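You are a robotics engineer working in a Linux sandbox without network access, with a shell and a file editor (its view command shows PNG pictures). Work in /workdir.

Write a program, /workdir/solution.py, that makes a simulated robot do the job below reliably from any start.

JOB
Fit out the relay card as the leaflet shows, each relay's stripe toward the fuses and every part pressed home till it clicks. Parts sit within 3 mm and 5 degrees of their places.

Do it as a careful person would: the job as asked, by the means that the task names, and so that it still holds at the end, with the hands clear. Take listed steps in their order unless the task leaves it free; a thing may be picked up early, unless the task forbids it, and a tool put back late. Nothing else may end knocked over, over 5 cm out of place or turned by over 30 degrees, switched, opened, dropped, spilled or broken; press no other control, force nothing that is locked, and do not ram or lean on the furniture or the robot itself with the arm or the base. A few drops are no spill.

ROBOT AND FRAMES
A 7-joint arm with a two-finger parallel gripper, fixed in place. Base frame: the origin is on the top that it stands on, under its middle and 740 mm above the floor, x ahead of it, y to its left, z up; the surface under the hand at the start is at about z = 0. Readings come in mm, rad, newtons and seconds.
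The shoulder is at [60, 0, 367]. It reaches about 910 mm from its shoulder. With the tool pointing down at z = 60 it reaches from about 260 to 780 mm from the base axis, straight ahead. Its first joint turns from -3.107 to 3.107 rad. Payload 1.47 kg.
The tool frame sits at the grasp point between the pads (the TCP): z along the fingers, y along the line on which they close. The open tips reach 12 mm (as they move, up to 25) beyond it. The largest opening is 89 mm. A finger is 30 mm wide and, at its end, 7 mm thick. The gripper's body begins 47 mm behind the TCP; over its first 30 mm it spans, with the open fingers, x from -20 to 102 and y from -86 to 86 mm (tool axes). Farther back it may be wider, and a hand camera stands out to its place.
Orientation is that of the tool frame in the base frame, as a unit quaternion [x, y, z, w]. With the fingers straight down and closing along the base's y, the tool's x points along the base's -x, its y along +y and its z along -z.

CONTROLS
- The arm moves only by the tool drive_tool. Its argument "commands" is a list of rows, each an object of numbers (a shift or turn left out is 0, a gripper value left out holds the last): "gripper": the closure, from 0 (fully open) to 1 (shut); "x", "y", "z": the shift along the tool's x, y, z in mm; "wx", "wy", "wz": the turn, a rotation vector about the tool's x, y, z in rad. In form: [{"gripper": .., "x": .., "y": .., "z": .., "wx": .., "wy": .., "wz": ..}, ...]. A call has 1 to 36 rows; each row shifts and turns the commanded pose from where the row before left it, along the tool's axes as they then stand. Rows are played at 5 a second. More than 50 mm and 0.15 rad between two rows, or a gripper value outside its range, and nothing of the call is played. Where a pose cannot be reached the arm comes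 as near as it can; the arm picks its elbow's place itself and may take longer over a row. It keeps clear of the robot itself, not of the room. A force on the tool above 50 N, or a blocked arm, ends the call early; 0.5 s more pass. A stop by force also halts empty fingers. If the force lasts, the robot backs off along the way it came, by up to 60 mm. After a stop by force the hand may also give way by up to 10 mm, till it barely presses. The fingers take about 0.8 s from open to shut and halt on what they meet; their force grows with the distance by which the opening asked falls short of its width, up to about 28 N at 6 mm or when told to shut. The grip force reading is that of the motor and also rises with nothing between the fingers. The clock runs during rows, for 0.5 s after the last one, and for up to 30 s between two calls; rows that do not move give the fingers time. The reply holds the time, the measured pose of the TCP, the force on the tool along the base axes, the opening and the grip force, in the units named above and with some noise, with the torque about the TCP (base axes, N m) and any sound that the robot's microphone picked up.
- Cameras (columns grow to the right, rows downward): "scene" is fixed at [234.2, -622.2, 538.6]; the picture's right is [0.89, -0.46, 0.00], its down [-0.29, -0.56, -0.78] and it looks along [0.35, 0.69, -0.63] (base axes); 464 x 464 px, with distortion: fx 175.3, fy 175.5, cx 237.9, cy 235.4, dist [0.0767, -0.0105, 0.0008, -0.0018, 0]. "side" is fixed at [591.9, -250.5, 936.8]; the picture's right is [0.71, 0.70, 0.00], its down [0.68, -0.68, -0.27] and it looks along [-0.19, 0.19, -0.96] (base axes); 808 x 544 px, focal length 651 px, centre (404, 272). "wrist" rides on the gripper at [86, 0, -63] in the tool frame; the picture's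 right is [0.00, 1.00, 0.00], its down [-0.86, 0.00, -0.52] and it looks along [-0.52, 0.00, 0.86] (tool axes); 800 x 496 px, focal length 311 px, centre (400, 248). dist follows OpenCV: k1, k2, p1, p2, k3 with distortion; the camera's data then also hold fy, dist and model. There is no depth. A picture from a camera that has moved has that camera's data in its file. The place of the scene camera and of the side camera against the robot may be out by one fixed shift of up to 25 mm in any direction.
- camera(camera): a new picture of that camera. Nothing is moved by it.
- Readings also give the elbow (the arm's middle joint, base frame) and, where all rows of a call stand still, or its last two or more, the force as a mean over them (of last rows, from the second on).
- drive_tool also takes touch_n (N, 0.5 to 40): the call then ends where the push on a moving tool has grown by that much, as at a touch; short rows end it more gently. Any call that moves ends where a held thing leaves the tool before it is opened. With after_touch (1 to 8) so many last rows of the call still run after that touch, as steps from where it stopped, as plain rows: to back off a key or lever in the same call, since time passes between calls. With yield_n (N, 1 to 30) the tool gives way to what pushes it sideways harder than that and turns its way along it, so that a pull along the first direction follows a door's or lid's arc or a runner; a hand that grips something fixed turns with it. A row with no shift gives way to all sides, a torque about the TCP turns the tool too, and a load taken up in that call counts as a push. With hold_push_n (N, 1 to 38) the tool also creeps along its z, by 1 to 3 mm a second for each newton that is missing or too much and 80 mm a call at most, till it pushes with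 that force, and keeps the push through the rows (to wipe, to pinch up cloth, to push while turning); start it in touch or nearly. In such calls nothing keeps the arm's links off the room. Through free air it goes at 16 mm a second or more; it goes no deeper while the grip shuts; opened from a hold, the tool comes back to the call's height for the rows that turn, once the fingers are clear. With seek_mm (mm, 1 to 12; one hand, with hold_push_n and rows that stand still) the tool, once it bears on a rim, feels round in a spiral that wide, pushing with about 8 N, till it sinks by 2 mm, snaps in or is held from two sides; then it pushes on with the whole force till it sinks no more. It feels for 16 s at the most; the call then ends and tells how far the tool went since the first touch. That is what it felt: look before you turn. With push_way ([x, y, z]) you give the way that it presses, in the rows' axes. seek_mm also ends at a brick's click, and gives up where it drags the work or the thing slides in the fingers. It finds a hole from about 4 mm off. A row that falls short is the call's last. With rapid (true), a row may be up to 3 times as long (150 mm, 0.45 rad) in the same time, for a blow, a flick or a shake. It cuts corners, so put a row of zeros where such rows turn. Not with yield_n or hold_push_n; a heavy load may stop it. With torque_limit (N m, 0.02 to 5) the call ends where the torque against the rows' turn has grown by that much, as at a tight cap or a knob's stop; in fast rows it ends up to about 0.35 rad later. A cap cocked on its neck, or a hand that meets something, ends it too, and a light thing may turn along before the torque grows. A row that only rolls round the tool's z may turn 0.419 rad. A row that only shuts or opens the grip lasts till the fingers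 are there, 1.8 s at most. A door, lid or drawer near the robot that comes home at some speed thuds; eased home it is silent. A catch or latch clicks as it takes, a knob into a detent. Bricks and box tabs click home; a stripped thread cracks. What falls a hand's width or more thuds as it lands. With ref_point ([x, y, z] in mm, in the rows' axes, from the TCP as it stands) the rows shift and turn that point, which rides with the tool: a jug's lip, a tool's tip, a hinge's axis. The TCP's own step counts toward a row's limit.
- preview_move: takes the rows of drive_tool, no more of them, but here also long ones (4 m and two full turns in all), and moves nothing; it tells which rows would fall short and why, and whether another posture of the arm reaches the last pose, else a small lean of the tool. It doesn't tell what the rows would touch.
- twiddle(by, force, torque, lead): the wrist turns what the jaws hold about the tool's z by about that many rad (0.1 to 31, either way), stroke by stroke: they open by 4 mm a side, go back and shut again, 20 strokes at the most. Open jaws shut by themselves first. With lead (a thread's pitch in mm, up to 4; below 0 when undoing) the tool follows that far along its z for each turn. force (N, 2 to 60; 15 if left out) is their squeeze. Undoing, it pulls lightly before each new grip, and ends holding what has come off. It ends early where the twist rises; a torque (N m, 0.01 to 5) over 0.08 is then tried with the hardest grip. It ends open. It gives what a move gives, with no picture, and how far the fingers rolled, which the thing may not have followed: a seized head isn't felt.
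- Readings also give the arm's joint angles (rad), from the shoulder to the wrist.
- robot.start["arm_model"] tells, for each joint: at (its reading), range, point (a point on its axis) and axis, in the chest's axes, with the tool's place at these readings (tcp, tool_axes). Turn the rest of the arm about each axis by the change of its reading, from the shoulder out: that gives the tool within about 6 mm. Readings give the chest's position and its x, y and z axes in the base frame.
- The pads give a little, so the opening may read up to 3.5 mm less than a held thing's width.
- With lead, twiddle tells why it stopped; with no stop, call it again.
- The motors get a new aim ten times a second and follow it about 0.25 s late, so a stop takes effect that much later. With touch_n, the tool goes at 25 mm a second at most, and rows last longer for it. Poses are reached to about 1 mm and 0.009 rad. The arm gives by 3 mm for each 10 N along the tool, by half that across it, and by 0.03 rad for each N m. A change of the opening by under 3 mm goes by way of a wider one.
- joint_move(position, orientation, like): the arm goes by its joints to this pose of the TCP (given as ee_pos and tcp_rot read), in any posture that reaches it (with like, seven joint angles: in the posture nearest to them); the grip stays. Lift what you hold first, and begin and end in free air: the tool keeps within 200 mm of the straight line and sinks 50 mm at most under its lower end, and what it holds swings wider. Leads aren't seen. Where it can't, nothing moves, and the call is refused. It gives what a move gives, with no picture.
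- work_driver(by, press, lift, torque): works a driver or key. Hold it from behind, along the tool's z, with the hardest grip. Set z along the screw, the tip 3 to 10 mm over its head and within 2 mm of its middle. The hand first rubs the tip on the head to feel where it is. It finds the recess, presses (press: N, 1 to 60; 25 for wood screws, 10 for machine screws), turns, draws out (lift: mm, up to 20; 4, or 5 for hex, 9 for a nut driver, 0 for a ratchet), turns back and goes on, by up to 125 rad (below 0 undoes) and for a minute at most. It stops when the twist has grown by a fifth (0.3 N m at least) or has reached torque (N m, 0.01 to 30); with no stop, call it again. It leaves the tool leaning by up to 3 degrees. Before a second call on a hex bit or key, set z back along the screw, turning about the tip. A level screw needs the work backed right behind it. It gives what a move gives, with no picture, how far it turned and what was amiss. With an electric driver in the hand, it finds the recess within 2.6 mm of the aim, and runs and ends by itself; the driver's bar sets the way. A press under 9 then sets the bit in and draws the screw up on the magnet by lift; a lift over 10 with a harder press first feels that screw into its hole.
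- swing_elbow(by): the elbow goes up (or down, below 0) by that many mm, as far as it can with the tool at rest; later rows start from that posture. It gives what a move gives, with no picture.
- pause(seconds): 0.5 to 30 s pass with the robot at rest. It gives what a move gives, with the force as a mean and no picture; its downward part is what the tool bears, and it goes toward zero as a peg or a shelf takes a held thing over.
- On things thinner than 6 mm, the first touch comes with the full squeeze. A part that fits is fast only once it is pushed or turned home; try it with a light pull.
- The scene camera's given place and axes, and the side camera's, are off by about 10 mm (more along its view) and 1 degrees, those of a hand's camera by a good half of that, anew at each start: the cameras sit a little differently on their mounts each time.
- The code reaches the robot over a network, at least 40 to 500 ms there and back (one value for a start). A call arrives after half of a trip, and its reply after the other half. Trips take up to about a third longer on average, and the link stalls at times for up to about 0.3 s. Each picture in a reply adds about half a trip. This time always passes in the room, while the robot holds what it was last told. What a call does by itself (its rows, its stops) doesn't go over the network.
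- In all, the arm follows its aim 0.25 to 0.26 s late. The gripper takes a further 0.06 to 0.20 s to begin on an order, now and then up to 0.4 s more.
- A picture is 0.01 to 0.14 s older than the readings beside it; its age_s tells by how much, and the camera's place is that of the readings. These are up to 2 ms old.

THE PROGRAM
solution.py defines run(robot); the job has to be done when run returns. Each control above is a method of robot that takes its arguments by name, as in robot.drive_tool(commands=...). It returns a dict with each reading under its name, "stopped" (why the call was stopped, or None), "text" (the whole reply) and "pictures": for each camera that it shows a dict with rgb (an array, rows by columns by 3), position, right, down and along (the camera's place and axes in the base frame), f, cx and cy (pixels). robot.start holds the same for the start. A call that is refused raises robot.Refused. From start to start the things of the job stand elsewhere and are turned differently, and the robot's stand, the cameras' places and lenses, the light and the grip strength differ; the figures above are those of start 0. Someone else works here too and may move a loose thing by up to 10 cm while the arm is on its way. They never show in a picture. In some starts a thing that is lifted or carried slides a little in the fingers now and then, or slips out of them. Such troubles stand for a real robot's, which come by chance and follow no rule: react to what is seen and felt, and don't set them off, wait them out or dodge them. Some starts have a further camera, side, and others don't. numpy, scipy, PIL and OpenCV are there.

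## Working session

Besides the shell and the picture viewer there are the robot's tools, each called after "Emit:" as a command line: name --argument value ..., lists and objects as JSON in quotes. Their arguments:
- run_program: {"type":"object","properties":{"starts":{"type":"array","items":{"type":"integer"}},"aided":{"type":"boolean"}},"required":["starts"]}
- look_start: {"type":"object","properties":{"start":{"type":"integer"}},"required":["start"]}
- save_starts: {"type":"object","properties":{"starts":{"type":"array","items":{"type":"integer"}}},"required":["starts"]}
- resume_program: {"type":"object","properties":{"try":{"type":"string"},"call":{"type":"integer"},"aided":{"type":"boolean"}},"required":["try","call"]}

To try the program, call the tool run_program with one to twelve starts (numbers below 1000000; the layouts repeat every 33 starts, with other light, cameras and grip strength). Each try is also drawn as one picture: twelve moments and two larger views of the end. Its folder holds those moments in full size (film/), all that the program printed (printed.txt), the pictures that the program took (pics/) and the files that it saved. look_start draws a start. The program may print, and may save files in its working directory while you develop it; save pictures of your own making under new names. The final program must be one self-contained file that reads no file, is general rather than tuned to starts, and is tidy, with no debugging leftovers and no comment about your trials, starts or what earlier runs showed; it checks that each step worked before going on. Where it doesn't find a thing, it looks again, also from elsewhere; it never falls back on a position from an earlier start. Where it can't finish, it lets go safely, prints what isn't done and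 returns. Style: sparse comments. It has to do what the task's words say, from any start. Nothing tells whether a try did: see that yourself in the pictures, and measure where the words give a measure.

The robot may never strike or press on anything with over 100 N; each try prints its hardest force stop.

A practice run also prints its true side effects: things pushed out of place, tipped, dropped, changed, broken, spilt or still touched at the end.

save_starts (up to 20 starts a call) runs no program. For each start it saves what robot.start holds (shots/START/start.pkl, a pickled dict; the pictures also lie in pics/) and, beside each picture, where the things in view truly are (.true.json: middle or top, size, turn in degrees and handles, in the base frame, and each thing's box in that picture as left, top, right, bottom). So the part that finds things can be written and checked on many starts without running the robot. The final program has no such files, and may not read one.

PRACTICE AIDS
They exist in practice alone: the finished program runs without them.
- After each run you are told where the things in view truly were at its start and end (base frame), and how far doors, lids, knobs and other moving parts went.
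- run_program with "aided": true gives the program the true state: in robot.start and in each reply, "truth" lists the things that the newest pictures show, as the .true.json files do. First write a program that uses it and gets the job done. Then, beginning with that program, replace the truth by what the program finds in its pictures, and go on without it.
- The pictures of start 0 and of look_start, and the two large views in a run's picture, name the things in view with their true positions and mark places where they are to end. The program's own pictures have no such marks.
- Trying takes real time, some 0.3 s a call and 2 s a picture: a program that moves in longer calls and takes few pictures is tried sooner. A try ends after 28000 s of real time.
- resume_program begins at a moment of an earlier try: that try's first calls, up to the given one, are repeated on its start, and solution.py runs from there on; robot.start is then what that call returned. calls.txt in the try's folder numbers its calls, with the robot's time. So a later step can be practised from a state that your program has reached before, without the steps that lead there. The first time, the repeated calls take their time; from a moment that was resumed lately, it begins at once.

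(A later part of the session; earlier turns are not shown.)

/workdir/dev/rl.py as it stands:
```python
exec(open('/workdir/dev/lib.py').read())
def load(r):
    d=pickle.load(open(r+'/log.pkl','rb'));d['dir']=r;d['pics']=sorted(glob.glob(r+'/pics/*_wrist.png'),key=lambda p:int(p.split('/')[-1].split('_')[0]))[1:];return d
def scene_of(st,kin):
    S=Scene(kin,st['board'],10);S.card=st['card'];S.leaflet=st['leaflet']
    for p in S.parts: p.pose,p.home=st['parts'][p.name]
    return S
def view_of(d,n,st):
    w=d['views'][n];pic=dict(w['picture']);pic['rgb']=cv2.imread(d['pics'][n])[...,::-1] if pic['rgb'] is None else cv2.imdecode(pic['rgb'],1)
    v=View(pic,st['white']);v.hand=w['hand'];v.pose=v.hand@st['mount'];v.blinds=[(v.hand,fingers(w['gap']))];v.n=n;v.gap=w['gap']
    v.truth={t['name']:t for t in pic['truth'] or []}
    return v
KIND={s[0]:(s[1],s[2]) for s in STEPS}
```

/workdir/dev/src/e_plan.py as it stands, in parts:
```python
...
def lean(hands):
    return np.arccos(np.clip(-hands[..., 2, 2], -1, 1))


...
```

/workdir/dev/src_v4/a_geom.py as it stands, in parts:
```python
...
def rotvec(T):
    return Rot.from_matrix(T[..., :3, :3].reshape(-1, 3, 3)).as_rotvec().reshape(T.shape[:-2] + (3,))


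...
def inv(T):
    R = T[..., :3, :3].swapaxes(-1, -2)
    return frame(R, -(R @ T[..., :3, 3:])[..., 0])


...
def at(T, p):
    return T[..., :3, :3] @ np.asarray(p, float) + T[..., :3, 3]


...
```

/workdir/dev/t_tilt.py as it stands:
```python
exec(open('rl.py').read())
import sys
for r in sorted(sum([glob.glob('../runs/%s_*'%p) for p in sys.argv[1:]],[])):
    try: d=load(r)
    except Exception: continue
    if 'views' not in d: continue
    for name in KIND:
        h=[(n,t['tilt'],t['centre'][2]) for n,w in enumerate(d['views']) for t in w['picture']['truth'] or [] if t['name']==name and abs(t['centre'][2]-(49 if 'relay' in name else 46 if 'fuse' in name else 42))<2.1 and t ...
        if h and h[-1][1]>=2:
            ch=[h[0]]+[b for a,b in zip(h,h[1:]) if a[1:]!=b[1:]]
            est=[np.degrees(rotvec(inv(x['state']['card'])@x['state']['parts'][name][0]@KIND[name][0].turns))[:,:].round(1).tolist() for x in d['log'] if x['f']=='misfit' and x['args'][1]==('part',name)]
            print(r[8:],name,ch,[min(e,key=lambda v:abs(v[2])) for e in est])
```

Emit:
run_program --starts '[166,168,170,171,173,175,177,178,181,182]' --aided true

```text
start 166: the program ran to its end; ended at 2106 s after 1016 calls; force stops 0; side effects: none; picture: runs/021_start166/film.png
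truly, at the start (base frame, mm): orange relay middle [431.0, 129.0, 27.0], turned 173.0 degrees; blue relay middle [424.0, -76.0, 27.0], turned 151.0 degrees; white relay middle [352.0, 262.0, 18.0], turned -59.0 degrees; red fuse middle [415.0, -226.0, 14.0], turned 58.0 degrees; yellow fuse middle [403.0, -464.0, 10.0], turned 94.0 degrees; green fuse middle [370.0, -275.0, 14.0], turned -114.0 degrees; short terminal block middle [185.0, -283.0, 22.0], turned -153.0 degrees; long terminal block middle [159.0, -337.0, 18.0], turned 80.0 degrees; relay card leaflet middle [578.0, -151.0, 133.0], turned -89.0 degrees; relay kit board middle [310.0, -130.0, 12.0], turned -90.0 degrees; relay card middle [275.0, -130.0, 25.0], turned -90.0 degrees
truly, at the end (base frame, mm): orange relay middle [306.0, -65.0, 49.0], turned -90.0 degrees; blue relay middle [306.0, -130.0, 49.0], turned -90.0 degrees; white relay middle [306.0, -195.0, 49.0], turned -90.0 degrees; red fuse middle [246.0, -48.0, 46.0], turned -90.0 degrees; yellow fuse middle [246.0, -84.0, 46.0], turned 90.0 degrees; green fuse middle [246.0, -120.0, 46.0], turned 90.0 degrees; short terminal block middle [246.0, -164.0, 42.0], turned -90.0 degrees; long terminal block middle [246.0, -208.0, 42.0], turned -90.0 degrees; relay card middle [275.0, -130.0, 25.0], turned -90.0 degrees; relay kit board middle [310.0, -130.0, 12.0], turned -90.0 degrees; relay card leaflet middle [578.0, -151.0, 133.0], turned -89.0 degrees
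red fuse: let fall for practice
green fuse: let fall for practice
short terminal block: let fall for practice
short terminal block: it is no longer where it was
All parts are fitted.
calls 1011 views 186 real 2757 cpu 520 MB 376

start 168: the program ran to its end; ended at 3264 s after 1713 calls; force stops 0; side effects: none; picture: runs/021_start168/film.png
truly, at the start (base frame, mm): orange relay middle [420.0, -98.0, 14.0], turned -155.0 degrees; blue relay middle [388.0, -3.0, 27.0], turned 12.0 degrees; white relay middle [311.0, -448.0, 27.0], turned 157.0 degrees; red fuse middle [93.0, -457.0, 5.0], turned 128.0 degrees; yellow fuse middle [327.0, -590.0, 14.0], turned 106.0 degrees; green fuse middle [147.0, -485.0, 14.0], turned 42.0 degrees; short terminal block middle [273.0, -687.0, 13.0], turned -10.0 degrees; long terminal block middle [231.0, -414.0, 22.0], turned -88.0 degrees; relay card leaflet middle [530.0, -323.0, 133.0], turned -90.0 degrees; relay kit board middle [260.0, -280.0, 12.0], turned -90.0 degrees; relay card middle [225.0, -280.0, 25.0], turned -90.0 degrees
truly, at the end (base frame, mm): orange relay middle [256.0, -215.0, 49.0], turned -90.0 degrees; blue relay middle [256.0, -280.0, 49.0], turned -90.0 degrees; white relay middle [256.0, -345.0, 49.0], turned -90.0 degrees; red fuse middle [197.0, -198.0, 46.0], turned -90.0 degrees; yellow fuse middle [197.0, -234.0, 46.0], turned -90.0 degrees; green fuse middle [197.0, -270.0, 46.0], turned -90.0 degrees; short terminal block middle [197.0, -314.0, 42.0], turned 90.0 degrees; long terminal block middle [200.0, -359.0, 48.0], turned -90.0 degrees; relay card middle [225.0, -280.0, 25.0], turned -90.0 degrees; relay kit board middle [260.0, -280.0, 12.0],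 turned -90.0 degrees; relay card leaflet middle [531.0, -323.0, 133.0], turned -90.0 degrees
orange relay: it has slipped out of the fingers
orange relay: it has slipped out of the fingers
yellow fuse: let fall for practice
green fuse: let fall for practice
green fuse: not enough values to unpack (expected 2, got 0)
green fuse: it has slipped out of the fingers
green fuse: it has slipped out of the fingers
long terminal block: let fall for practice
long terminal block: it has slipped out of the fingers
], q[k], solids)
    ~~~~~~~~~~~~~~~^^^^^^^^^^^^^^^^^^^^^^^^^^^^^^^
  File "solution.py", line 512, in travel
    self.swing(q, top)
    ~~~~~~~~~~^^^^^^^^
  File "solution.py", line 495, in swing
    stopped = self.call('joint_move', position=T[:3, 3].tolist(), like=q.tolist(),
                        orientation=Rot.from_matrix(T[:3, :3]).as_quat().tolist())
  File "solution.py", line 403, in call
    self.now = getattr(self.robot, name)(**args)
               ~~~~~~~~~~~~~~~~~~~~~~~~~^^^^^^^^
  File "solution.py", line 1713, in f
    if time.time() - T0 > 4300: raise RuntimeError('DEV TIME CAP')
                                ^^^^^^^^^^^^^^^^^^^^^^^^^^^^^^^^^^
RuntimeError: DEV TIME CAP

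calls 1709 views 347 real 4303 cpu 903 MB 445

start 170: the program ran to its end; ended at 1660 s after 862 calls; force stops 0; side effects: none; picture: runs/021_start170/film.png
truly, at the start (base frame, mm): orange relay middle [189.0, 302.0, 27.0], turned -144.0 degrees; blue relay middle [330.0, 422.0, 27.0], turned 110.0 degrees; white relay middle [158.0, 467.0, 18.0], turned 146.0 degrees; red fuse middle [669.0, 208.0, 14.0], turned -146.0 degrees; yellow fuse middle [806.0, 269.0, 5.0], turned -41.0 degrees; green fuse middle [638.0, 307.0, 14.0], turned -25.0 degrees; short terminal block middle [389.0, 441.0, 22.0], turned -36.0 degrees; long terminal block middle [638.0, 415.0, 22.0], turned -103.0 degrees; relay card leaflet middle [426.0, 575.0, 133.0], turned 0.0 degrees; relay card middle [430.0, 275.0, 25.0], turned 0.0 degrees; relay kit board middle [430.0, 310.0, 12.0], turned 0.0 degrees
truly, at the end (base frame, mm): orange relay middle [365.0, 306.0, 49.0], turned 0.0 degrees; blue relay middle [430.0, 306.0, 49.0], turned 0.0 degrees; white relay middle [496.0, 306.0, 49.0], turned 0.0 degrees; red fuse middle [348.0, 247.0, 46.0], turned 0.0 degrees; yellow fuse middle [384.0, 246.0, 46.0], turned 0.0 degrees; green fuse middle [420.0, 247.0, 46.0], turned -180.0 degrees; short terminal block middle [464.0, 247.0, 42.0], turned 0.0 degrees; long terminal block middle [508.0, 247.0, 42.0], turned 0.0 degrees; relay card middle [430.0, 275.0, 25.0], turned 0.0 degrees; relay kit board middle [430.0, 310.0, 12.0], turned 0.0 degrees; relay card leaflet middle [426.0, 575.0, 133.0], turned 0.0 degrees
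yellow fuse: let fall for practice
yellow fuse: it has slid too far in the fingers
green fuse: let fall for practice
long terminal block: let fall for practice
All parts are fitted.
calls 862 views 170 real 2255 cpu 351 MB 369

start 171: the program ran to its end; ended at 3475 s after 1612 calls; force stops 0; side effects: none; picture: runs/021_start171/film.png
truly, at the start (base frame, mm): orange relay middle [265.0, 345.0, 27.0], turned 168.0 degrees; blue relay middle [196.0, 360.0, 27.0], turned -89.0 degrees; white relay middle [43.0, 323.0, 27.0], turned 115.0 degrees; red fuse middle [605.0, 309.0, 14.0], turned 137.0 degrees; yellow fuse middle [701.0, 221.0, 5.0], turned -179.0 degrees; green fuse middle [606.0, 117.0, 13.0], turned 90.0 degrees; short terminal block middle [404.0, 349.0, 22.0], turned 50.0 degrees; long terminal block middle [388.0, 121.0, 22.0], turned 143.0 degrees; relay card leaflet middle [338.0, 517.0, 133.0], turned 0.0 degrees
truly, at the end (base frame, mm): orange relay middle [265.0, 256.0, 50.0], turned 0.0 degrees; blue relay middle [330.0, 256.0, 49.0], turned 0.0 degrees; white relay middle [395.0, 256.0, 49.0], turned 0.0 degrees; red fuse middle [248.0, 197.0, 46.0], turned 180.0 degrees; yellow fuse middle [284.0, 197.0, 46.0], turned 0.0 degrees; green fuse middle [320.0, 197.0, 46.0], turned 180.0 degrees; short terminal block middle [364.0, 196.0, 42.0], turned 0.0 degrees; long terminal block middle [264.0, 199.0, 44.0], turned 6.0 degrees; relay card middle [330.0, 225.0, 25.0], turned 0.0 degrees; relay kit board middle [330.0, 260.0, 12.0], turned 0.0 degrees; relay card leaflet middle [338.0, 517.0, 133.0], turned 0.0 degrees
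blue relay: the grip missed it
red fuse: let fall for practice
yellow fuse: it has slipped out of the fingers
green fuse: let fall for practice
short terminal block: it has slipped out of the fingers
long terminal block: let fall for practice
long terminal block: it is not to be found
long terminal block: it is not to be found
long terminal block: it is not to be found
], q[k], solids)
    ~~~~~~~~~~~~~~~^^^^^^^^^^^^^^^^^^^^^^^^^^^^^^^
  File "solution.py", line 512, in travel
    self.swing(q, top)
    ~~~~~~~~~~^^^^^^^^
  File "solution.py", line 495, in swing
    stopped = self.call('joint_move', position=T[:3, 3].tolist(), like=q.tolist(),
                        orientation=Rot.from_matrix(T[:3, :3]).as_quat().tolist())
  File "solution.py", line 403, in call
    self.now = getattr(self.robot, name)(**args)
               ~~~~~~~~~~~~~~~~~~~~~~~~~^^^^^^^^
  File "solution.py", line 1713, in f
    if time.time() - T0 > 4300: raise RuntimeError('DEV TIME CAP')
                                ^^^^^^^^^^^^^^^^^^^^^^^^^^^^^^^^^^
RuntimeError: DEV TIME CAP

calls 1608 views 380 real 4303 cpu 982 MB 512

start 173: the program ran to its end; ended at 1557 s after 834 calls; force stops 0; side effects: none; picture: runs/021_start173/film.png
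truly, at the start (base frame, mm): orange relay middle [186.0, -227.0, 27.0], turned -99.0 degrees; blue relay middle [387.0, -275.0, 27.0], turned -178.0 degrees; white relay middle [310.0, -19.0, 18.0], turned 84.0 degrees; red fuse middle [324.0, -383.0, 14.0], turned -64.0 degrees; yellow fuse middle [234.0, -650.0, 14.0], turned 60.0 degrees; green fuse middle [386.0, -501.0, 14.0], turned -89.0 degrees; short terminal block middle [207.0, -788.0, 13.0], turned -136.0 degrees; long terminal block middle [254.0, -542.0, 22.0], turned 132.0 degrees; relay card middle [225.0, -380.0, 25.0], turned -90.0 degrees
truly, at the end (base frame, mm): orange relay middle [256.0, -316.0, 49.0], turned -90.0 degrees; blue relay middle [256.0, -380.0, 49.0], turned -90.0 degrees; white relay middle [256.0, -445.0, 49.0], turned -90.0 degrees; red fuse middle [196.0, -298.0, 46.0], turned 90.0 degrees; yellow fuse middle [196.0, -334.0, 46.0], turned 90.0 degrees; green fuse middle [196.0, -370.0, 46.0], turned -90.0 degrees; short terminal block middle [196.0, -414.0, 42.0], turned -90.0 degrees; long terminal block middle [196.0, -458.0, 42.0], turned -90.0 degrees; relay card middle [225.0, -380.0, 25.0], turned -90.0 degrees; relay kit board middle [260.0, -380.0, 12.0], turned -90.0 degrees; relay card leaflet middle [529.0, -419.0, 133.0], turned -91.0 degrees
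yellow fuse: let fall for practice
green fuse: let fall for practice
short terminal block: let fall for practice
All parts are fitted.
calls 834 views 154 real 2117 cpu 332 MB 347

start 175: the program ran to its end; ended at 3517 s after 1562 calls; force stops 0; side effects: none; picture: runs/021_start175/film.png
truly, at the start (base frame, mm): orange relay middle [305.0, 346.0, 27.0], turned 4.0 degrees; blue relay middle [365.0, 395.0, 27.0], turned -123.0 degrees; white relay middle [123.0, 377.0, 18.0], turned -167.0 degrees; red fuse middle [720.0, 307.0, 14.0], turned -167.0 degrees; yellow fuse middle [533.0, 334.0, 14.0], turned 63.0 degrees; green fuse middle [632.0, 146.0, 14.0], turned 167.0 degrees; short terminal block middle [675.0, 95.0, 13.0], turned -18.0 degrees; long terminal block middle [519.0, 124.0, 22.0], turned 157.0 degrees; relay card leaflet middle [494.0, 531.0, 133.0], turned 0.0 degrees; relay card middle [480.0, 225.0, 25.0], turned 0.0 degrees; relay kit board middle [480.0, 260.0, 12.0], turned 0.0 degrees
truly, at the end (base frame, mm): orange relay middle [416.0, 256.0, 49.0], turned 0.0 degrees; blue relay middle [481.0, 256.0, 49.0], turned 0.0 degrees; white relay middle [546.0, 256.0, 49.0], turned 0.0 degrees; red fuse middle [399.0, 197.0, 46.0], turned 0.0 degrees; yellow fuse middle [435.0, 197.0, 46.0], turned 0.0 degrees; green fuse middle [471.0, 196.0, 46.0], turned -180.0 degrees; short terminal block middle [515.0, 197.0, 42.0], turned -180.0 degrees; long terminal block middle [520.0, 124.0, 22.0], turned 157.0 degrees; relay card middle [481.0, 225.0, 25.0], turned 0.0 degrees; relay kit board middle [481.0, 260.0, 12.0], turned 0.0 degrees; relay card leaflet middle [494.0, 531.0, 133.0], turned 0.0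 degrees
blue relay: it has slipped out of the fingers
yellow fuse: let fall for practice
green fuse: let fall for practice
green fuse: it has slipped out of the fingers
green fuse: it has slid too far in the fingers
short terminal block: it is no longer where it was
short terminal block: let fall for practice
short terminal block: it is no longer where it was
, in g
    r = f(*a, **k)
  File "solution.py", line 1401, in pick
    arm.grip(plan.gap)
    ~~~~~~~~^^^^^^^^^^
  File "solution.py", line 452, in grip
    return self.line(self.aim, gap=gap, still=4)
           ~~~~~~~~~^^^^^^^^^^^^^^^^^^^^^^^^^^^^
  File "solution.py", line 426, in line
    stopped = self.call('drive_tool', commands=rows[i:i + 36], **guard)
  File "solution.py", line 403, in call
    self.now = getattr(self.robot, name)(**args)
               ~~~~~~~~~~~~~~~~~~~~~~~~~^^^^^^^^
  File "solution.py", line 1713, in f
    if time.time() - T0 > 4300: raise RuntimeError('DEV TIME CAP')
                                ^^^^^^^^^^^^^^^^^^^^^^^^^^^^^^^^^^
RuntimeError: DEV TIME CAP

calls 1562 views 332 real 4305 cpu 977 MB 432

start 177: the program ran to its end; ended at 2143 s after 969 calls; force stops 0; side effects: none; picture: runs/021_start177/film.png
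truly, at the start (base frame, mm): orange relay middle [298.0, 30.0, 27.0], turned -39.0 degrees; blue relay middle [501.0, 115.0, 27.0], turned 114.0 degrees; white relay middle [369.0, 113.0, 27.0], turned -32.0 degrees; red fuse middle [711.0, -167.0, 14.0], turned -6.0 degrees; yellow fuse middle [680.0, -322.0, 11.0], turned 135.0 degrees; green fuse middle [760.0, -108.0, 9.0], turned 45.0 degrees; short terminal block middle [544.0, 9.0, 22.0], turned 26.0 degrees; long terminal block middle [619.0, -344.0, 22.0], turned -73.0 degrees; relay card middle [463.0, -74.0, 25.0], turned -45.0 degrees; relay kit board middle [488.0, -49.0, 12.0], turned -45.0 degrees; relay card leaflet middle [664.0, 142.0, 133.0], turned -45.0 degrees
truly, at the end (base frame, mm): orange relay middle [440.0, -7.0, 49.0], turned -45.0 degrees; blue relay middle [486.0, -53.0, 49.0], turned -45.0 degrees; white relay middle [531.0, -99.0, 49.0], turned -45.0 degrees; red fuse middle [385.0, -37.0, 46.0], turned 135.0 degrees; yellow fuse middle [411.0, -62.0, 46.0], turned 135.0 degrees; green fuse middle [436.0, -88.0, 46.0], turned 135.0 degrees; short terminal block middle [468.0, -119.0, 42.0], turned -45.0 degrees; long terminal block middle [498.0, -150.0, 42.0], turned -45.0 degrees; relay card middle [464.0, -74.0, 25.0], turned -45.0 degrees; relay kit board middle [488.0, -50.0, 12.0], turned -45.0 degrees; relay card leaflet middle [664.0, 142.0, 133.0], turned -45.0 degrees
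yellow fuse: let fall for practice
green fuse: let fall for practice
short terminal block: let fall for practice
All parts are fitted.
calls 969 views 184 real 2704 cpu 440 MB 345

start 178: the program ran to its end; ended at 1643 s after 893 calls; force stops 0; side effects: none; picture: runs/021_start178/film.png
truly, at the start (base frame, mm): orange relay middle [553.0, -405.0, 27.0], turned 82.0 degrees; blue relay middle [406.0, -375.0, 27.0], turned -166.0 degrees; white relay middle [627.0, -274.0, 27.0], turned -38.0 degrees; red fuse middle [119.0, -367.0, 5.0], turned -44.0 degrees; yellow fuse middle [310.0, -418.0, 14.0], turned -120.0 degrees; green fuse middle [488.0, -392.0, 14.0], turned 94.0 degrees; short terminal block middle [90.0, -267.0, 13.0], turned -113.0 degrees; long terminal block middle [253.0, -342.0, 22.0], turned 153.0 degrees; relay card middle [470.0, -275.0, 25.0], turned -180.0 degrees
truly, at the end (base frame, mm): orange relay middle [536.0, -306.0, 49.0], turned -180.0 degrees; blue relay middle [471.0, -306.0, 49.0], turned -180.0 degrees; white relay middle [405.0, -306.0, 49.0], turned -180.0 degrees; red fuse middle [552.0, -246.0, 46.0], turned 0.0 degrees; yellow fuse middle [516.0, -246.0, 46.0], turned 0.0 degrees; green fuse middle [480.0, -246.0, 46.0], turned -180.0 degrees; short terminal block middle [437.0, -246.0, 42.0], turned 0.0 degrees; long terminal block middle [393.0, -246.0, 42.0], turned -180.0 degrees; relay card middle [470.0, -275.0, 25.0], turned -180.0 degrees; relay kit board middle [470.0, -310.0, 12.0], turned -180.0 degrees; relay card leaflet middle [470.0, -575.0, 133.0], turned -180.0 degrees
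yellow fuse: let fall for practice
green fuse: let fall for practice
long terminal block: let fall for practice
All parts are fitted.
calls 891 views 182 real 2311 cpu 409 MB 385

start 181: the program ran to its end; ended at 2264 s after 1156 calls; force stops 0; side effects: none; picture: runs/021_start181/film.png
truly, at the start (base frame, mm): orange relay middle [-25.0, 288.0, 14.0], turned -39.0 degrees; blue relay middle [-76.0, 360.0, 18.0], turned 34.0 degrees; white relay middle [247.0, 352.0, 27.0], turned 45.0 degrees; red fuse middle [328.0, 395.0, 14.0], turned -88.0 degrees; yellow fuse middle [623.0, 289.0, 14.0], turned 63.0 degrees; green fuse middle [271.0, 400.0, 14.0], turned 114.0 degrees; short terminal block middle [566.0, 135.0, 22.0], turned -165.0 degrees; long terminal block middle [507.0, 97.0, 8.0], turned 101.0 degrees; relay card middle [330.0, 225.0, 25.0], turned 0.0 degrees; relay kit board middle [330.0, 260.0, 12.0], turned 0.0 degrees; relay card leaflet middle [330.0, 525.0, 133.0], turned 0.0 degrees
truly, at the end (base frame, mm): orange relay middle [265.0, 256.0, 49.0], turned 0.0 degrees; blue relay middle [330.0, 256.0, 49.0], turned 0.0 degrees; white relay middle [395.0, 256.0, 49.0], turned 0.0 degrees; red fuse middle [248.0, 196.0, 46.0], turned 180.0 degrees; yellow fuse middle [284.0, 196.0, 46.0], turned 180.0 degrees; green fuse middle [320.0, 196.0, 46.0], turned 180.0 degrees; short terminal block middle [364.0, 196.0, 42.0], turned 0.0 degrees; long terminal block middle [408.0, 196.0, 42.0], turned 0.0 degrees; relay card middle [330.0, 225.0, 25.0], turned 0.0 degrees; relay kit board middle [330.0, 260.0, 12.0], turned 0.0 degrees; relay card leaflet middle [330.0, 525.0, 133.0], turned 0.0 degrees
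orange relay: it has slipped out of the fingers
orange relay: it has slipped out of the fingers
blue relay: it has slipped out of the fingers
red fuse: let fall for practice
green fuse: let fall for practice
green fuse: it has slipped out of the fingers
green fuse: it has slid too far in the fingers
green fuse: it has slid too far in the fingers
short terminal block: let fall for practice
All parts are fitted.
calls 1149 views 210 real 2876 cpu 483 MB 347

start 182: the program ran to its end; ended at 1659 s after 899 calls; force stops 0; side effects: none; picture: runs/021_start182/film.png
truly, at the start (base frame, mm): orange relay middle [536.0, 443.0, 27.0], turned -70.0 degrees; blue relay middle [309.0, 310.0, 27.0], turned 108.0 degrees; white relay middle [177.0, 355.0, 27.0], turned 165.0 degrees; red fuse middle [723.0, 264.0, 19.0], turned 8.0 degrees; yellow fuse middle [683.0, 190.0, 14.0], turned 77.0 degrees; green fuse middle [456.0, 390.0, 14.0], turned -65.0 degrees; short terminal block middle [533.0, 391.0, 22.0], turned -15.0 degrees; long terminal block middle [651.0, 327.0, 22.0], turned -19.0 degrees; relay card leaflet middle [480.0, 575.0, 133.0], turned 0.0 degrees; relay card middle [480.0, 275.0, 25.0], turned 0.0 degrees
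truly, at the end (base frame, mm): orange relay middle [415.0, 306.0, 49.0], turned 0.0 degrees; blue relay middle [480.0, 306.0, 49.0], turned 0.0 degrees; white relay middle [545.0, 306.0, 49.0], turned 0.0 degrees; red fuse middle [398.0, 246.0, 46.0], turned 180.0 degrees; yellow fuse middle [434.0, 246.0, 46.0], turned 0.0 degrees; green fuse middle [470.0, 247.0, 46.0], turned 0.0 degrees; short terminal block middle [515.0, 247.0, 42.0], turned 180.0 degrees; long terminal block middle [559.0, 247.0, 42.0], turned 180.0 degrees; relay card middle [480.0, 275.0, 25.0], turned 0.0 degrees; relay kit board middle [480.0, 310.0, 12.0], turned 0.0 degrees; relay card leaflet middle [480.0, 575.0, 133.0], turned 0.0 degrees
yellow fuse: let fall for practice
green fuse: let fall for practice
long terminal block: let fall for practice
All parts are fitted.
calls 899 views 173 real 2302 cpu 374 MB 381
```

```bash
cd /workdir/dev
cat > t_drags.py <<'E'
exec(open('rl.py').read())
for r in sorted(glob.glob('../runs/%s_*'%sys.argv[1])):
    d=load(r);L=d['log']
    for i,x in enumerate(L):
        if x['f']=='stroke':
            name=x['args'][1][1];C=x['state']['card']
            if not x.get('out'): print(r[12:],name,'no way');continue
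            hand,shift,q=x['out'];calls=[c for c in L[i+1:i+16] if c['f']=='drive_tool']
            dr=[c for c in calls if c['args'].get('touch_n')==9]
            if not dr: print(r[12:],name,'no touch');continue
            c=dr[0];n=c['n'];k=[j for j,y in enumerate(calls) if y is c][0]
            T=lambda W:[t for w in W for t in w['picture']['truth'] or [] if t['name']==name]
            a,b=T([w for w in d['views'] if w['call']<n]),T([w for w in d['views'] if w['call']>n])
            f=lambda t:'%s y%d t%d'%(at(inv(C),t['centre']).round().astype(int).tolist(),(t['yaw']-np.degrees(rotvec(C)[2]))%180,t['tilt'])
            went=(np.array(c['out']['ee_pos'])-calls[k-1]['out']['ee_pos'])@C[:3,:3]
            print(r[17:],name[:7],f(a[-1]),'->',f(b[0]) if b else '?','lean %d'%np.degrees(lean(hand)),'want',(shift@C[:3,:3])[:2].round().astype(int).tolist(),'went',went[:2].round().astype(int).tolist(),'Fz',calls[k-1]['out']['contact_force'][2],c['out']['contact_force'][2],'stop' if c['out']['stopped'] else '')
E
python3 t_drags.py 021
```

```text
166 red fus [89, -4, 36] y26 t106 -> [90, -6, 36] y28 t106 lean 20 want [37, -15] went [38, -16] Fz 3.1 -0.4 
166 short t [10, -2, 40] y4 t0 -> [9, -2, 40] y3 t0 lean 40 want [28, 0] went [28, 1] Fz 2.5 0.4 
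166 short t [9, -2, 40] y3 t0 -> [10, -1, 40] y178 t0 lean 40 want [0, -48] went [0, -49] Fz 1.6 -0.4 
166 short t [10, -1, 40] y178 t0 -> [10, -1, 40] y174 t0 lean 40 want [9, -22] went [8, -21] Fz 2.0 0.5 
166 short t [10, -1, 40] y174 t0 -> [10, -2, 40] y169 t0 lean 40 want [9, -22] went [9, -22] Fz 2.9 0.5 
168 yellow  [65, -1, 37] y89 t89 -> [64, -1, 37] y89 t90 lean 20 want [40, 0] went [39, 1] Fz 2.1 0.1 
start168 green fuse no touch
168 green f [47, -11, 36] y16 t106 -> [47, -6, 36] y14 t105 lean 0 want [-17, 17] went [-16, 17] Fz 2.8 -0.1 
168 green f [47, -6, 36] y14 t105 -> [47, -5, 36] y11 t106 lean 0 want [-18, 8] went [-19, 8] Fz 2.6 -0.3 
168 green f [47, -5, 36] y11 t106 -> [47, -4, 36] y8 t106 lean 0 want [-18, 8] went [-19, 7] Fz 2.8 0.8 
168 green f [47, -4, 36] y8 t106 -> [48, -3, 36] y6 t105 lean 20 want [0, -16] went [-1, -16] Fz 3.3 0.2 
168 green f [48, -3, 36] y6 t105 -> [48, -3, 36] y4 t105 lean 20 want [0, -16] went [1, -16] Fz 3.3 0.2 
168 green f [48, -3, 36] y4 t105 -> [49, -28, 36] y177 t106 lean 0 want [0, -44] went [0, -43] Fz 4.3 4.9 
168 long te [78, -26, 48] y179 t23 -> [79, -26, 48] y179 t20 lean 0 want [37, 15] went [37, 15] Fz 2.6 -0.1 
170 long te [37, -1, 37] y81 t58 -> [39, -2, 37] y90 t59 lean 20 want [24, 0] went [23, 0] Fz 2.1 0.3 
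171 red fus [-25, -33, 40] y179 t90 -> [-37, -127, 5] y9 t90 lean 20 want [0, -40] went [3, -39] Fz 3.1 5.4 
171 long te [-67, -26, 44] y9 t90 -> [-68, -26, 44] y8 t90 lean 20 want [0, -48] went [-2, -46] Fz 2.1 -0.6 
171 long te [-67, -26, 44] y8 t90 -> [-66, -27, 44] y6 t90 lean 20 want [0, -44] went [-1, -43] Fz 3.0 -0.5 
173 yellow  [9, -1, 39] y89 t90 -> [9, -1, 38] y76 t83 lean 20 want [30, -12] went [29, -12] Fz 0.8 -0.4 
175 yellow  [-11, -1, 39] y93 t90 -> [-8, -1, 42] y55 t110 lean 20 want [33, -14] went [33, -15] Fz 3.3 0.3 
175 green f [-32, -49, 42] y9 t90 -> [-8, -79, 19] y90 t90 lean 20 want [15, -37] went [16, -36] Fz 3.3 -0.1 
175 short t [-35, 13, 39] y153 t53 -> [-34, 10, 35] y159 t90 lean 0 want [0, -12] went [-1, -11] Fz 3.2 0.1 
175 short t [-34, 10, 35] y159 t90 -> [-32, 5, 35] y169 t90 lean 0 want [8, -8] went [7, -7] Fz 2.5 5.1 
175 short t [-32, 5, 35] y169 t90 -> [-33, 36, 35] y162 t90 lean 0 want [0, 44] went [0, 42] Fz 4.4 6.1 
175 short t [-33, 36, 35] y162 t90 -> [-33, 34, 35] y162 t90 lean 40 want [0, 40] went [0, 39] Fz 1.2 -0.3 
175 short t [-33, 34, 35] y161 t90 -> [-33, 33, 35] y159 t90 lean 40 want [0, 44] went [0, 43] Fz 1.8 -0.4 
175 short t [-33, 33, 35] y160 t90 -> [-33, 32, 35] y163 t90 lean 40 want [0, 44] went [0, 44] Fz 1.7 0.5 
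175 short t [-33, 32, 35] y163 t90 -> [-34, 30, 35] y163 t90 lean 40 want [0, 48] went [1, 48] Fz 1.2 0.3 
175 short t [-34, 30, 35] y162 t90 -> [-33, 29, 35] y163 t90 lean 40 want [0, 40] went [0, 40] Fz 2.4 -0.5 
175 short t [-33, 29, 35] y163 t90 -> [-33, 29, 35] y163 t90 lean 40 want [0, 48] went [-1, 48] Fz 0.8 0.6 
175 short t [-33, 29, 35] y164 t90 -> [-33, 28, 35] y164 t90 lean 40 want [0, 48] went [-1, 47] Fz 1.7 -0.3 
175 short t [-33, 28, 35] y164 t90 -> [-34, 27, 35] y164 t90 lean 40 want [0, 48] went [-1, 48] Fz 1.5 -0.8 
175 short t [-34, 27, 35] y164 t90 -> [-33, 26, 35] y164 t90 lean 40 want [0, 44] went [0, 43] Fz 1.8 0.0 
177 yellow  [23, -1, 32] y94 t90 -> [13, -6, 32] y178 t90 lean 0 want [-11, -5] went [-10, -5] Fz 2.5 2.3 
177 yellow  [13, -5, 32] y178 t90 -> [17, -3, 32] y174 t90 lean 0 want [22, 9] went [6, 2] Fz 1.9 0.3 stop
177 yellow  [17, -3, 32] y174 t90 -> [34, 4, 32] y174 t90 lean 0 want [18, 8] went [18, 8] Fz 2.6 5.9 
177 green f [28, 3, 32] y133 t90 -> [14, -3, 32] y25 t90 lean 0 want [-15, -6] went [-15, -6] Fz 2.8 3.2 
177 green f [14, -3, 32] y25 t90 -> [25, -1, 32] y25 t90 lean 0 want [12, 0] went [11, 0] Fz 2.8 2.9 
start177 green fuse no touch
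177 short t [56, -2, 35] y176 t90 -> [33, -1, 35] y171 t90 lean 0 want [-24, 0] went [-23, 0] Fz 2.9 4.3 
start178 yellow fuse no touch
178 long te [-63, -3, 45] y98 t64 -> [-64, -3, 45] y98 t63 lean 0 want [-16, 0] went [-16, -1] Fz 1.8 -0.2 
181 red fus [-67, -13, 40] y179 t68 -> [-67, -20, 40] y179 t88 lean 20 want [0, -24] went [0, -25] Fz 2.6 -0.2 
181 green f [31, 43, 32] y2 t90 -> [34, 43, 32] y176 t90 lean 20 want [15, 37] went [14, 38] Fz 2.5 0.3 
181 short t [59, -34, 38] y178 t110 -> [58, -36, 38] y0 t108 lean 0 want [0, -40] went [-2, -40] Fz 2.3 0.4 
182 yellow  [-6, -41, 56] y178 t90 -> [13, -48, 37] y2 t90 lean 0 want [28, -28] went [28, -29] Fz 3.8 -0.2 
182 green f [47, 7, 44] y44 t180 -> [47, 7, 44] y45 t180 lean 40 want [0, -20] went [-1, -20] Fz 0.1 -0.2 
```

```bash
cd /workdir/runs; for r in 021_start168 021_start175; do echo $r; grep -E '^ ?(attempt|survey|inspect)|^  (pick|press|make_room|set_down|insert)|!! attempt|=attempt|INJECT|=inspect' $r/trace.txt | sed -e 's/terminal //; s/Plan //; s/ w[0-9]* g[0-9]*//; s/ at\[.*//; s/^ *//' | tr '\n' ';' | sed 's/;attempt  /\n/g' | cut -c1-200 | tail -n +4; done
```

```text
021_start168
orange relay;pick  orange relay c1.2 tilt8;insert  orange relay;!! attempt Trouble('it has slipped out of the fingers');survey 
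orange relay;pick  orange relay c17.2 tilt150;set_down ;=attempt -> False 75s
orange relay;pick  orange relay c4.2 tilt30;insert  orange relay;=inspect -> [] 27s;=attempt -> True 104s
blue relay;pick  blue relay c0.9 tilt15;insert  blue relay;=inspect -> [] 26s;=attempt -> True 102s
white relay;pick  white relay c0.3 tilt0;insert  white relay;=inspect -> [] 23s;=attempt -> True 108s
red fuse;pick  red fuse c5.4 tilt30;insert  red fuse;=inspect -> [] 26s;=attempt -> True 104s
yellow fuse;pick  yellow fuse c5.9 tilt30;insert  yellow fuse;INJECT yellow fuse;!! attempt Trouble('let fall for practice')
yellow fuse;make_room  yellow fuse;=attempt -> False 88s
yellow fuse;pick  yellow fuse c8.5 tilt91;set_down ;=attempt -> False 130s;survey 
yellow fuse;pick  yellow fuse c5.8 tilt30;insert  yellow fuse;=inspect -> [] 24s;=attempt -> True 108s
green fuse;pick  green fuse c5.1 tilt30;insert  green fuse;INJECT green fuse;!! attempt Trouble('let fall for practice')
green fuse;make_room  green fuse;=attempt -> False 155s
green fuse;make_room  green fuse;=attempt -> False 84s;survey 
green fuse;make_room  green fuse;=attempt -> False 181s
green fuse;make_room  green fuse;=attempt -> False 102s
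green fuse;make_room  green fuse;=attempt -> False 104s
green fuse;make_room  green fuse;=attempt -> False 146s;survey 
green fuse;!! attempt ValueError('not enough values to unpack (expected 2, got 0)')
green fuse;make_room  green fuse;=attempt -> False 196s;inspect  [orange relay blue relay white relay red fuse yellow fuse];=inspect -> [] 20s
green fuse;pick  green fuse c5.6 tilt82;set_down ;=attempt -> False 48s
green fuse;pick  green fuse c5.2 tilt30;insert  green fuse;!! attempt Trouble('it has slipped out of the fingers')
green fuse;pick  green fuse c1.3 tilt90;set_down ;=attempt -> False 92s;survey 
green fuse;pick  green fuse c8.2 tilt30;insert  green fuse;=attempt -> False 87s
green fuse;pick  green fuse c5.5 tilt98;!! attempt Trouble('it has slipped out of the fingers')
green fuse;pick  green fuse c9.3 tilt37;insert  green fuse;=attempt -> False 94s
green fuse;pick  green fuse c11.5 tilt172;set_down ;=attempt -> False 94s;survey 
green fuse;pick  green fuse c10.7 tilt180;set_down ;=attempt -> False 58s
green fuse;pick  green fuse c6.8 tilt150;set_down ;=attempt -> False 60s;inspect  [orange relay blue relay white relay red fuse yellow fuse];=inspect -> [] 18s
green fuse;pick  green fuse c11.2 tilt30;insert  green fuse;=inspect -> [] 20s;=attempt -> True 91s
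short block;pick  short block c1.4 tilt8;insert  short block;=inspect -> [] 23s;=attempt -> True 94s
long block;pick  long block c1.1 tilt0;insert  long block;INJECT long block;!! attempt Trouble('let fall for practice')
long block;pick  long block c0.5 tilt0;insert  long block;!! attempt Trouble('it has slipped out of the fingers')
long block;make_room  long block;=attempt -> False 212s;survey 
long block;!! attempt RuntimeError('DEV TIME CAP');
021_start175
blue relay;pick  blue relay c0.3 tilt0;insert  blue relay;=inspect -> [] 23s;=attempt -> True 146s
white relay;pick  white relay c0.3 tilt0;insert  white relay;=attempt -> False 84s
white relay;press  white relay;=inspect -> [white relay] 23s;=attempt -> False 60s
white relay;press  white relay;=inspect -> [] 24s;=attempt -> True 64s
red fuse;pick  red fuse c6.3 tilt45;insert  red fuse;=inspect -> [] 27s;=attempt -> True 111s
yellow fuse;pick  yellow fuse c1.1 tilt90;set_down ;=attempt -> False 64s
yellow fuse;pick  yellow fuse c5.4 tilt30;insert  yellow fuse;INJECT yellow fuse;!! attempt Trouble('let fall for practice')
yellow fuse;make_room  yellow fuse;=attempt -> False 96s;survey 
yellow fuse;pick  yellow fuse c16.3 tilt97;set_down ;=attempt -> False 112s
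yellow fuse;pick  yellow fuse c1.2 tilt90;set_down ;=attempt -> False 68s
yellow fuse;pick  yellow fuse c8.1 tilt30;insert  yellow fuse;=inspect -> [] 23s;=attempt -> True 109s
green fuse;pick  green fuse c3.9 tilt90;set_down ;=attempt -> False 53s
green fuse;pick  green fuse c4.8 tilt30;insert  green fuse;INJECT green fuse;!! attempt Trouble('let fall for practice')
green fuse;make_room  green fuse;=attempt -> False 94s;survey 
green fuse;pick  green fuse c5.8 tilt90;set_down ;!! attempt Trouble('it has slipped out of the fingers')
green fuse;pick  green fuse c6.5 tilt45;insert  green fuse;!! attempt Trouble('it has slid too far in the fingers')
green fuse;pick  green fuse c7.6 tilt30;insert  green fuse;=inspect -> [] 25s;=attempt -> True 111s
short block;pick  short block c0.8 tilt0;!! attempt Trouble('it is no longer where it was')
short block;pick  short block c0.8 tilt0;insert  short block;INJECT short block;!! attempt Trouble('let fall for practice')
short block;make_room  short block;=attempt -> False 54s;survey 
short block;make_room  short block;=attempt -> False 251s
short block;make_room  short block;=attempt -> False 67s
short block;make_room  short block;=attempt -> False 65s
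short block;pick  short block c16.5 tilt115;!! attempt Trouble('it is no longer where it was');survey 
short block;make_room  short block;=attempt -> False 58s
short block;make_room  short block;=attempt -> False 214s;inspect  [orange relay blue relay white relay red fuse yellow fuse green fuse];=inspect -> [] 23s
short block;make_room  short block;=attempt -> False 210s
short block;make_room  short block;=attempt -> False 140s
short block;make_room  short block;=attempt -> False 174s;survey 
short block;make_room  short block;=attempt -> False 61s
short block;make_room  short block;=attempt -> False 95s
short block;make_room  short block;=attempt -> False 100s
short block;pick  short block c14.6 tilt89;set_down ;=attempt -> False 107s;survey 
short block;pick  short block c4.6 tilt30;insert  short block;=inspect -> [] 24s;=attempt -> False 113s
short block;press  short block;=inspect -> [] 23s;=attempt -> True 71s
long block;pick  long block c0.5 tilt0;!! attempt RuntimeError('DEV TIME CAP');
```

```bash
cd /workdir/runs; p() { awk -v n="$2" '$0 ~ "insert  "n {c++} c=='$3' && done<'$4' {print; if ($0 ~ /=attempt|!! attempt/) done++}' $1/trace.txt | grep -v 'snap V\|agreement\|follow_card\|locate\|hunt\|inspect\|let_go' | cut -c1-150; echo; }; p 021_start175 "white relay" 1 3; p 021_start168 "green fuse" 3 1;  p 021_start168 "green fuse" 4 4 | grep -v 'drive n[3567] 4\|drive n5  \|confirm\|likeness'; grep -c 'snap$\|HEARD' 021*/trace.txt | tr '\n' ' '; cd ../dev; python3 t_tilt.py 021
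```

```text
  insert  white relay
   in_hand  white T[-1.1  0.  18.6] r[180.   0.   0.] V41 -> T[-0.9  0.  33.8] r[179.8   0.1  -6.4] 0s
   in_hand  white T[-1.1  0.  18.6] r[180.   0.   0.] V42 -> T[-0.9  0.  33.8] r[179.8   0.1  -6.3] 1s
   #186 drive n4 12 [549.3 255.4 100.2] F [ 0.6 -0.4  0. ] g 28.1 22.7  
   #187 drive n13 9 [549.4 255.6  93. ] F [-0.1 -0.4 -0.2] g 28.1 22.6 @11: touch 
   drive_home  87.34 10.00
    #188 drive n15 19.2 [551.6 256.1  89.9] F [ 1.9 -0.1  0.1] g 28.1 22.7 @15: touch 
    #189 drive n15 26.9 [553.1 256.8  86.4] F [-4.2 -3.3 21.1] g 28.1 22.8  
   =drive_home -> True 10s
    #190 drive n2  [553.3 256.9  86.3] F [-3.6 -1.7  2.6] g 28.1 22.7  
    #191 drive n5  [553.2 256.9  86.3] F [0.3 0.2 0.4] g 37.2 0.0  
 =attempt -> False 84s
 attempt  white relay
   search  white [549.9 257.   52.6] [V43 V44 V45] .. -> [T[547.4 256.4  56.4] r[-1.4  6.3  1. ] 1.08 0.89] 3s
  press  white relay
   #206 drive n4 8 [538.1 251.5 105. ] F [-0.1  0.   0.2] g 0.0 18.5  
   #207 drive n25 28 [539.  252.3  94.8] F [-0.5 -0.4  0.1] g 0.0 18.8 @19: touch 
    misfit  white relay -> 2.79 0s
   seated  white relay [V46 V47 V48] -> False 1s
 =attempt -> False 60s
 attempt  white relay
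   search  white [546.6 256.2  55.1] [V49 V50 V51] .. -> [T[546.6 256.3  55.1] r[-1.   3.6  0. ] 1.15 0.90] 2s
  press  white relay
   #233 drive n4 8 [538.6 253.3 105.3] F [-0.3 -0.5 -0.4] g 0.0 15.4  
   #234 drive n25 28 [538.1 253.5  91.7] F [-0.1 -0.3  1. ] g 0.0 15.0 @22: touch snap
    misfit  white relay -> 0.62 0s
    likeness 1.12
   seated  white relay [V52 V53 V54] -> True 1s
 =attempt -> True 64s

  insert  green fuse
   in_hand  green T[-12.1   0.   25.1] r[  -0. -150.   -0.] V249 -> T[-12.    0.   25.1] r[  -0.  -149.9   -0.1] 0s
   in_hand  green T[-12.1   0.   25.1] r[  -0. -150.   -0.] V250 -> T[-12.   -0.   25.1] r[  -0.  -149.9   -0.1] 0s
   #1222 drive n4 12 [ 196.3 -293.6   83.4] F [ 0.3 -0.6  0.5] g 28.7 28.3  
   #1223 drive n15 9 [ 196.1 -295.2   79.7] F [ 0.1 -0.1  1.1] g 28.7 28.1 @7: touch 
   #1224 drive n2  [ 196.  -293.6   82.1] F [ 0.4 -0.8 -0.8] g 28.7 27.6  
   in_hand  green T[-12.1   0.   25.1] r[  -0. -150.   -0.] V251 -> T[-15.   -0.   28.6] r[  -0.  -138.7   -0.1] 0s
   #1227 drive n6 12 [ 195.9 -301.5   78.5] F [ 0.2  0.1 -0.3] g 28.7 27.7  
   #1228 drive n15 9 [ 195.7 -301.3   70. ] F [-0.5 -0.3  1. ] g 28.7 28.0 @12: touch 
   drive_home  63.55 12.00
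    #1229 drive n14 18.0 [ 196.1 -304.5   66.4] F [-0.7  1.1  0.9] g 28.7 28.6 @13: touch 
    #1230 drive n14 26.1 [ 196.1 -310.    64. ] F [0.  0.3 5.2] g 28.7 28.2 @14: touch 
   =drive_home -> True 9s
    #1231 drive n2  [ 196.4 -310.6   63.4] F [ 0.5 13.9 16.4] g 28.7 28.1  
    #1232 drive n5  [ 196.4 -310.7   63.6] F [1.  0.7 0.1] g 37.8 0.1  
 =attempt -> False 87s

  insert  green fuse
   in_hand  green T[-15.1   0.   32.8] r[-105.7 -105.7   35.9] V263 -> T[-13.4  -0.2  32.3] r[-101.7 -101.6   40.7] 0s
   in_hand  green T[-15.1   0.   32.8] r[-105.7 -105.7   35.9] V264 -> T[-12.1  -0.2  34. ] r[-97.8 -97.7  45.1] 0s
   #1298 drive n5 12 [ 160.6 -270.7   79.9] F [-0.9 -0.2  0. ] g 8.9 28.3  
   #1299 drive n15 9 [ 159.3 -271.2   73.7] F [-0.9  1.9  1.6] g 8.9 27.6 @9: touch 
   drive_home  64.80 12.00
    #1300 drive n16 17.4 [ 159.3 -271.2   72.9] F [-1.3 -0.2  2.2] g 9.0 28.1 @7: touch 
    #1301 drive n19 24.8 [ 153.5 -270.9   60. ] F [-16.    4.   19.1] g 9.0 27.7  
   =drive_home -> True 9s
    #1302 drive n2  [ 152.1 -270.5   59.5] F [-0.4  0.   0.7] g 8.9 27.9  
 =attempt -> False 94s
 attempt  green fuse
   search  green [ 185.8 -270.7   46.6] [V265 V266 V267] .. -> [T[ 192.5 -256.2   36.5] r[119.8 127.7   3.3] 0.16 0.03] 1s
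    search  green [ 133.8 -270.7   16. ] [V265 V267 V266] .. 5 -> [T[ 130.5 -271.3   19.6] r[124.4 129.2   0. ] 0.65 0.20] 0s
    search  green [ 161.8 -278.7   52. ] [V265 V266 V267] .. 5 -> [T[ 173.6 -289.2   46.9] r[-28.2  27.9  51.1] 0.15 0.14] 1s
    search  green [ 189.8 -366.7   16. ] [V266 V265 V267] .. 5 -> [T[ 192.2 -357.7   27.6] r[ 62.3  67.3 -76.4] 0.10 0.00] 1s
    search  green [ 209.8 -346.7   40. ] [V266 V265 V267] .. 5 -> [T[ 204.3 -337.6   48.5] r[ 53.6  58.8 -92.5] 0.35 0.19] 1s
    search  green [ 233.8 -358.7    6. ] [V266 V265 V267] .. 5 -> [T[ 224.9 -339.2    5.9] r[-112.9 -121.3  -15.8] -0.54 0.00] 1s
    search  green [ 245.8 -186.7    6. ] [V267 V266 V265] .. 5 -> [T[ 242.3 -187.3    6.7] r[ -80.3 -130.2  -34.3] -0.97 0.00] 1s
    search  green [ 185.8 -238.7    6. ] [V267 V265 V266] .. 5 -> [T[ 197.4 -235.9   -6.5] r[120.8 118.3 -17.4] -1.13 0.00] 1s
   search  green [ 130.5 -271.3   19.6] [V268 V269 V270] .. -> [T[ 131.2 -270.7   19.5] r[-123.9 -128.8   -1.7] 0.79 0.22] 2s
  plan  green fuse True -> None 1s
  plan  green fuse False -> Plan c11.5 w9 g23 tilt172 at[ 0.   0.  19.3] way[ 0. -0.  1.] 4s
  pick  green fuse Plan c11.5 w9 g23 tilt172 at[ 0.   0.  19.3] way[ 0. -0.  1.]
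   #1332 drive n4  [ 129.  -273.4   88.4] F [ 0.9 -0.5  0. ] g 22.4 0.2  
   #1338 drive n10 10 [ 128.3 -272.4   89.2] F [ 1.1 -0.3  0.4] g 9.0 28.4  
  set_down 
   REFUSED joint_move it found no way there; nothing moved [-0.87, 0.07, -0.6, 2.6, -1.96, -0.3, -1.47] [-0.8, 0.02, -0.33, 2.67, -1.28, 0.05, -0.93]
   #1346 drive n8 3 [ 352.  -292.7   43.9] F [-0.1  0.1 -0.3] g 9.0 28.1  
   #1347 drive n18 2.5 [ 352.  -292.7   38. ] F [ 0.3 -1.1  0.3] g 9.0 28.0 @8: touch 
    #1349 drive n6  [ 350.8 -291.6   82.3] F [-0.5 -0.6 -0.2] g 20.7 0.1  
 =attempt -> False 94s
 survey 
  find_leaflet T[ 225.7 -280.1    0.4] r[  0.    0.  -89.9] [V272 V273 V274 V275 V276 V277] -> T[ 432.9 -322.     0.4] r[-24.2  23.7 -86.6] 3s
 attempt  green fuse
   search  green [ 350.7 -290.4   19.3] [V278 V279 V280] .. -> [T[ 351.  -290.9   18.7] r[  45.6 -173.8    0.9] 0.73 0.34] 1s
  plan  green fuse True -> None 2s
  plan  green fuse False -> Plan c10.7 w9 g23 tilt180 at[ 0.   0.  17.9] way[0. 0. 1.] 3s
  pick  green fuse Plan c10.7 w9 g23 tilt180 at[ 0.   0.  17.9] way[0. 0. 1.]
   #1385 drive n4  [ 351.4 -290.7   86.1] F [-0.4 -0.4  0. ] g 22.8 0.0  
   #1389 drive n4 4 [ 352.  -290.9   37.2] F [ 0.6 -0.6 -1. ] g 22.8 0.1  
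   #1391 drive n10 10 [ 350.4 -291.2   86.4] F [ 0.5 -1.2 -0.5] g 8.8 27.9  
  set_down 
   #1395 drive n8 3 [ 351.5 -290.3   43. ] F [-0.5  0.4 -0.4] g 8.8 28.0  
   #1396 drive n18 2.5 [ 351.2 -289.9   35.7] F [-0.1  0.2  0.8] g 8.8 28.1 @10: touch 
    #1398 drive n6  [ 350.1 -290.6   80.9] F [0.2 0.2 0. ] g 20.6 0.1  
 =attempt -> False 58s
 attempt  green fuse
   search  green [ 350.7 -289.5   17.2] [V282 V283 V284] .. -> [T[ 350.8 -290.    19.6] r[154.9  90.6  -1.4] 0.80 0.35] 2s
  plan  green fuse True -> None 2s
  plan  green fuse False -> Plan c6.8 w29 g43 tilt150 at[-8.   0.  29.6] way[-0.  0.  1.] 4s
  pick  green fuse Plan c6.8 w29 g43 tilt150 at[-8.   0.  29.6] way[-0.  0.  1.]
   #1420 drive n4 4 [ 339.8 -308.9   41. ] F [0.4 0.7 0.7] g 43.6 0.1  
   #1422 drive n10 10 [ 339.6 -308.4   91.5] F [ 0.3 -0.1  0. ] g 28.7 28.6  
  set_down 
   #1427 drive n8 3 [ 350.6 -311.4   40.4] F [0.4 0.2 0.4] g 28.7 28.5  
   #1428 drive n18 2.5 [ 350.5 -310.9   36.4] F [ 0.3 -1.   1. ] g 28.7 28.2 @6: touch 
    #1430 drive n6  [ 351.3 -310.6   81. ] F [-0.3 -0.1 -0.2] g 40.8 0.1  
 =attempt -> False 60s

021_start166/trace.txt:8 021_start168/trace.txt:7 021_start170/trace.txt:8 021_start171/trace.txt:7 021_start173/trace.txt:8 021_start175/trace.txt:7 021_start177/trace.txt:8 021_start178/trace.txt:8 021_start181/trace.txt:8 021_start182/trace.txt:8 021_start166 short terminal block [(109, 0, 40.0), (171, 3, 42.0), (178, 2, 42.0)] [[-0.3, -1.4, 0.6], [0.0, 0.6, 0.0]]
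021_start170 short terminal block [(136, 3, 42.0)] [[0.8, -2.1, 1.4], [2.1, -2.3, 0.8]]
021_start182 long terminal block [(167, 2, 42.0)] [[0.6, 2.0, -0.2], [0.6, 2.0, 0.0]]
```

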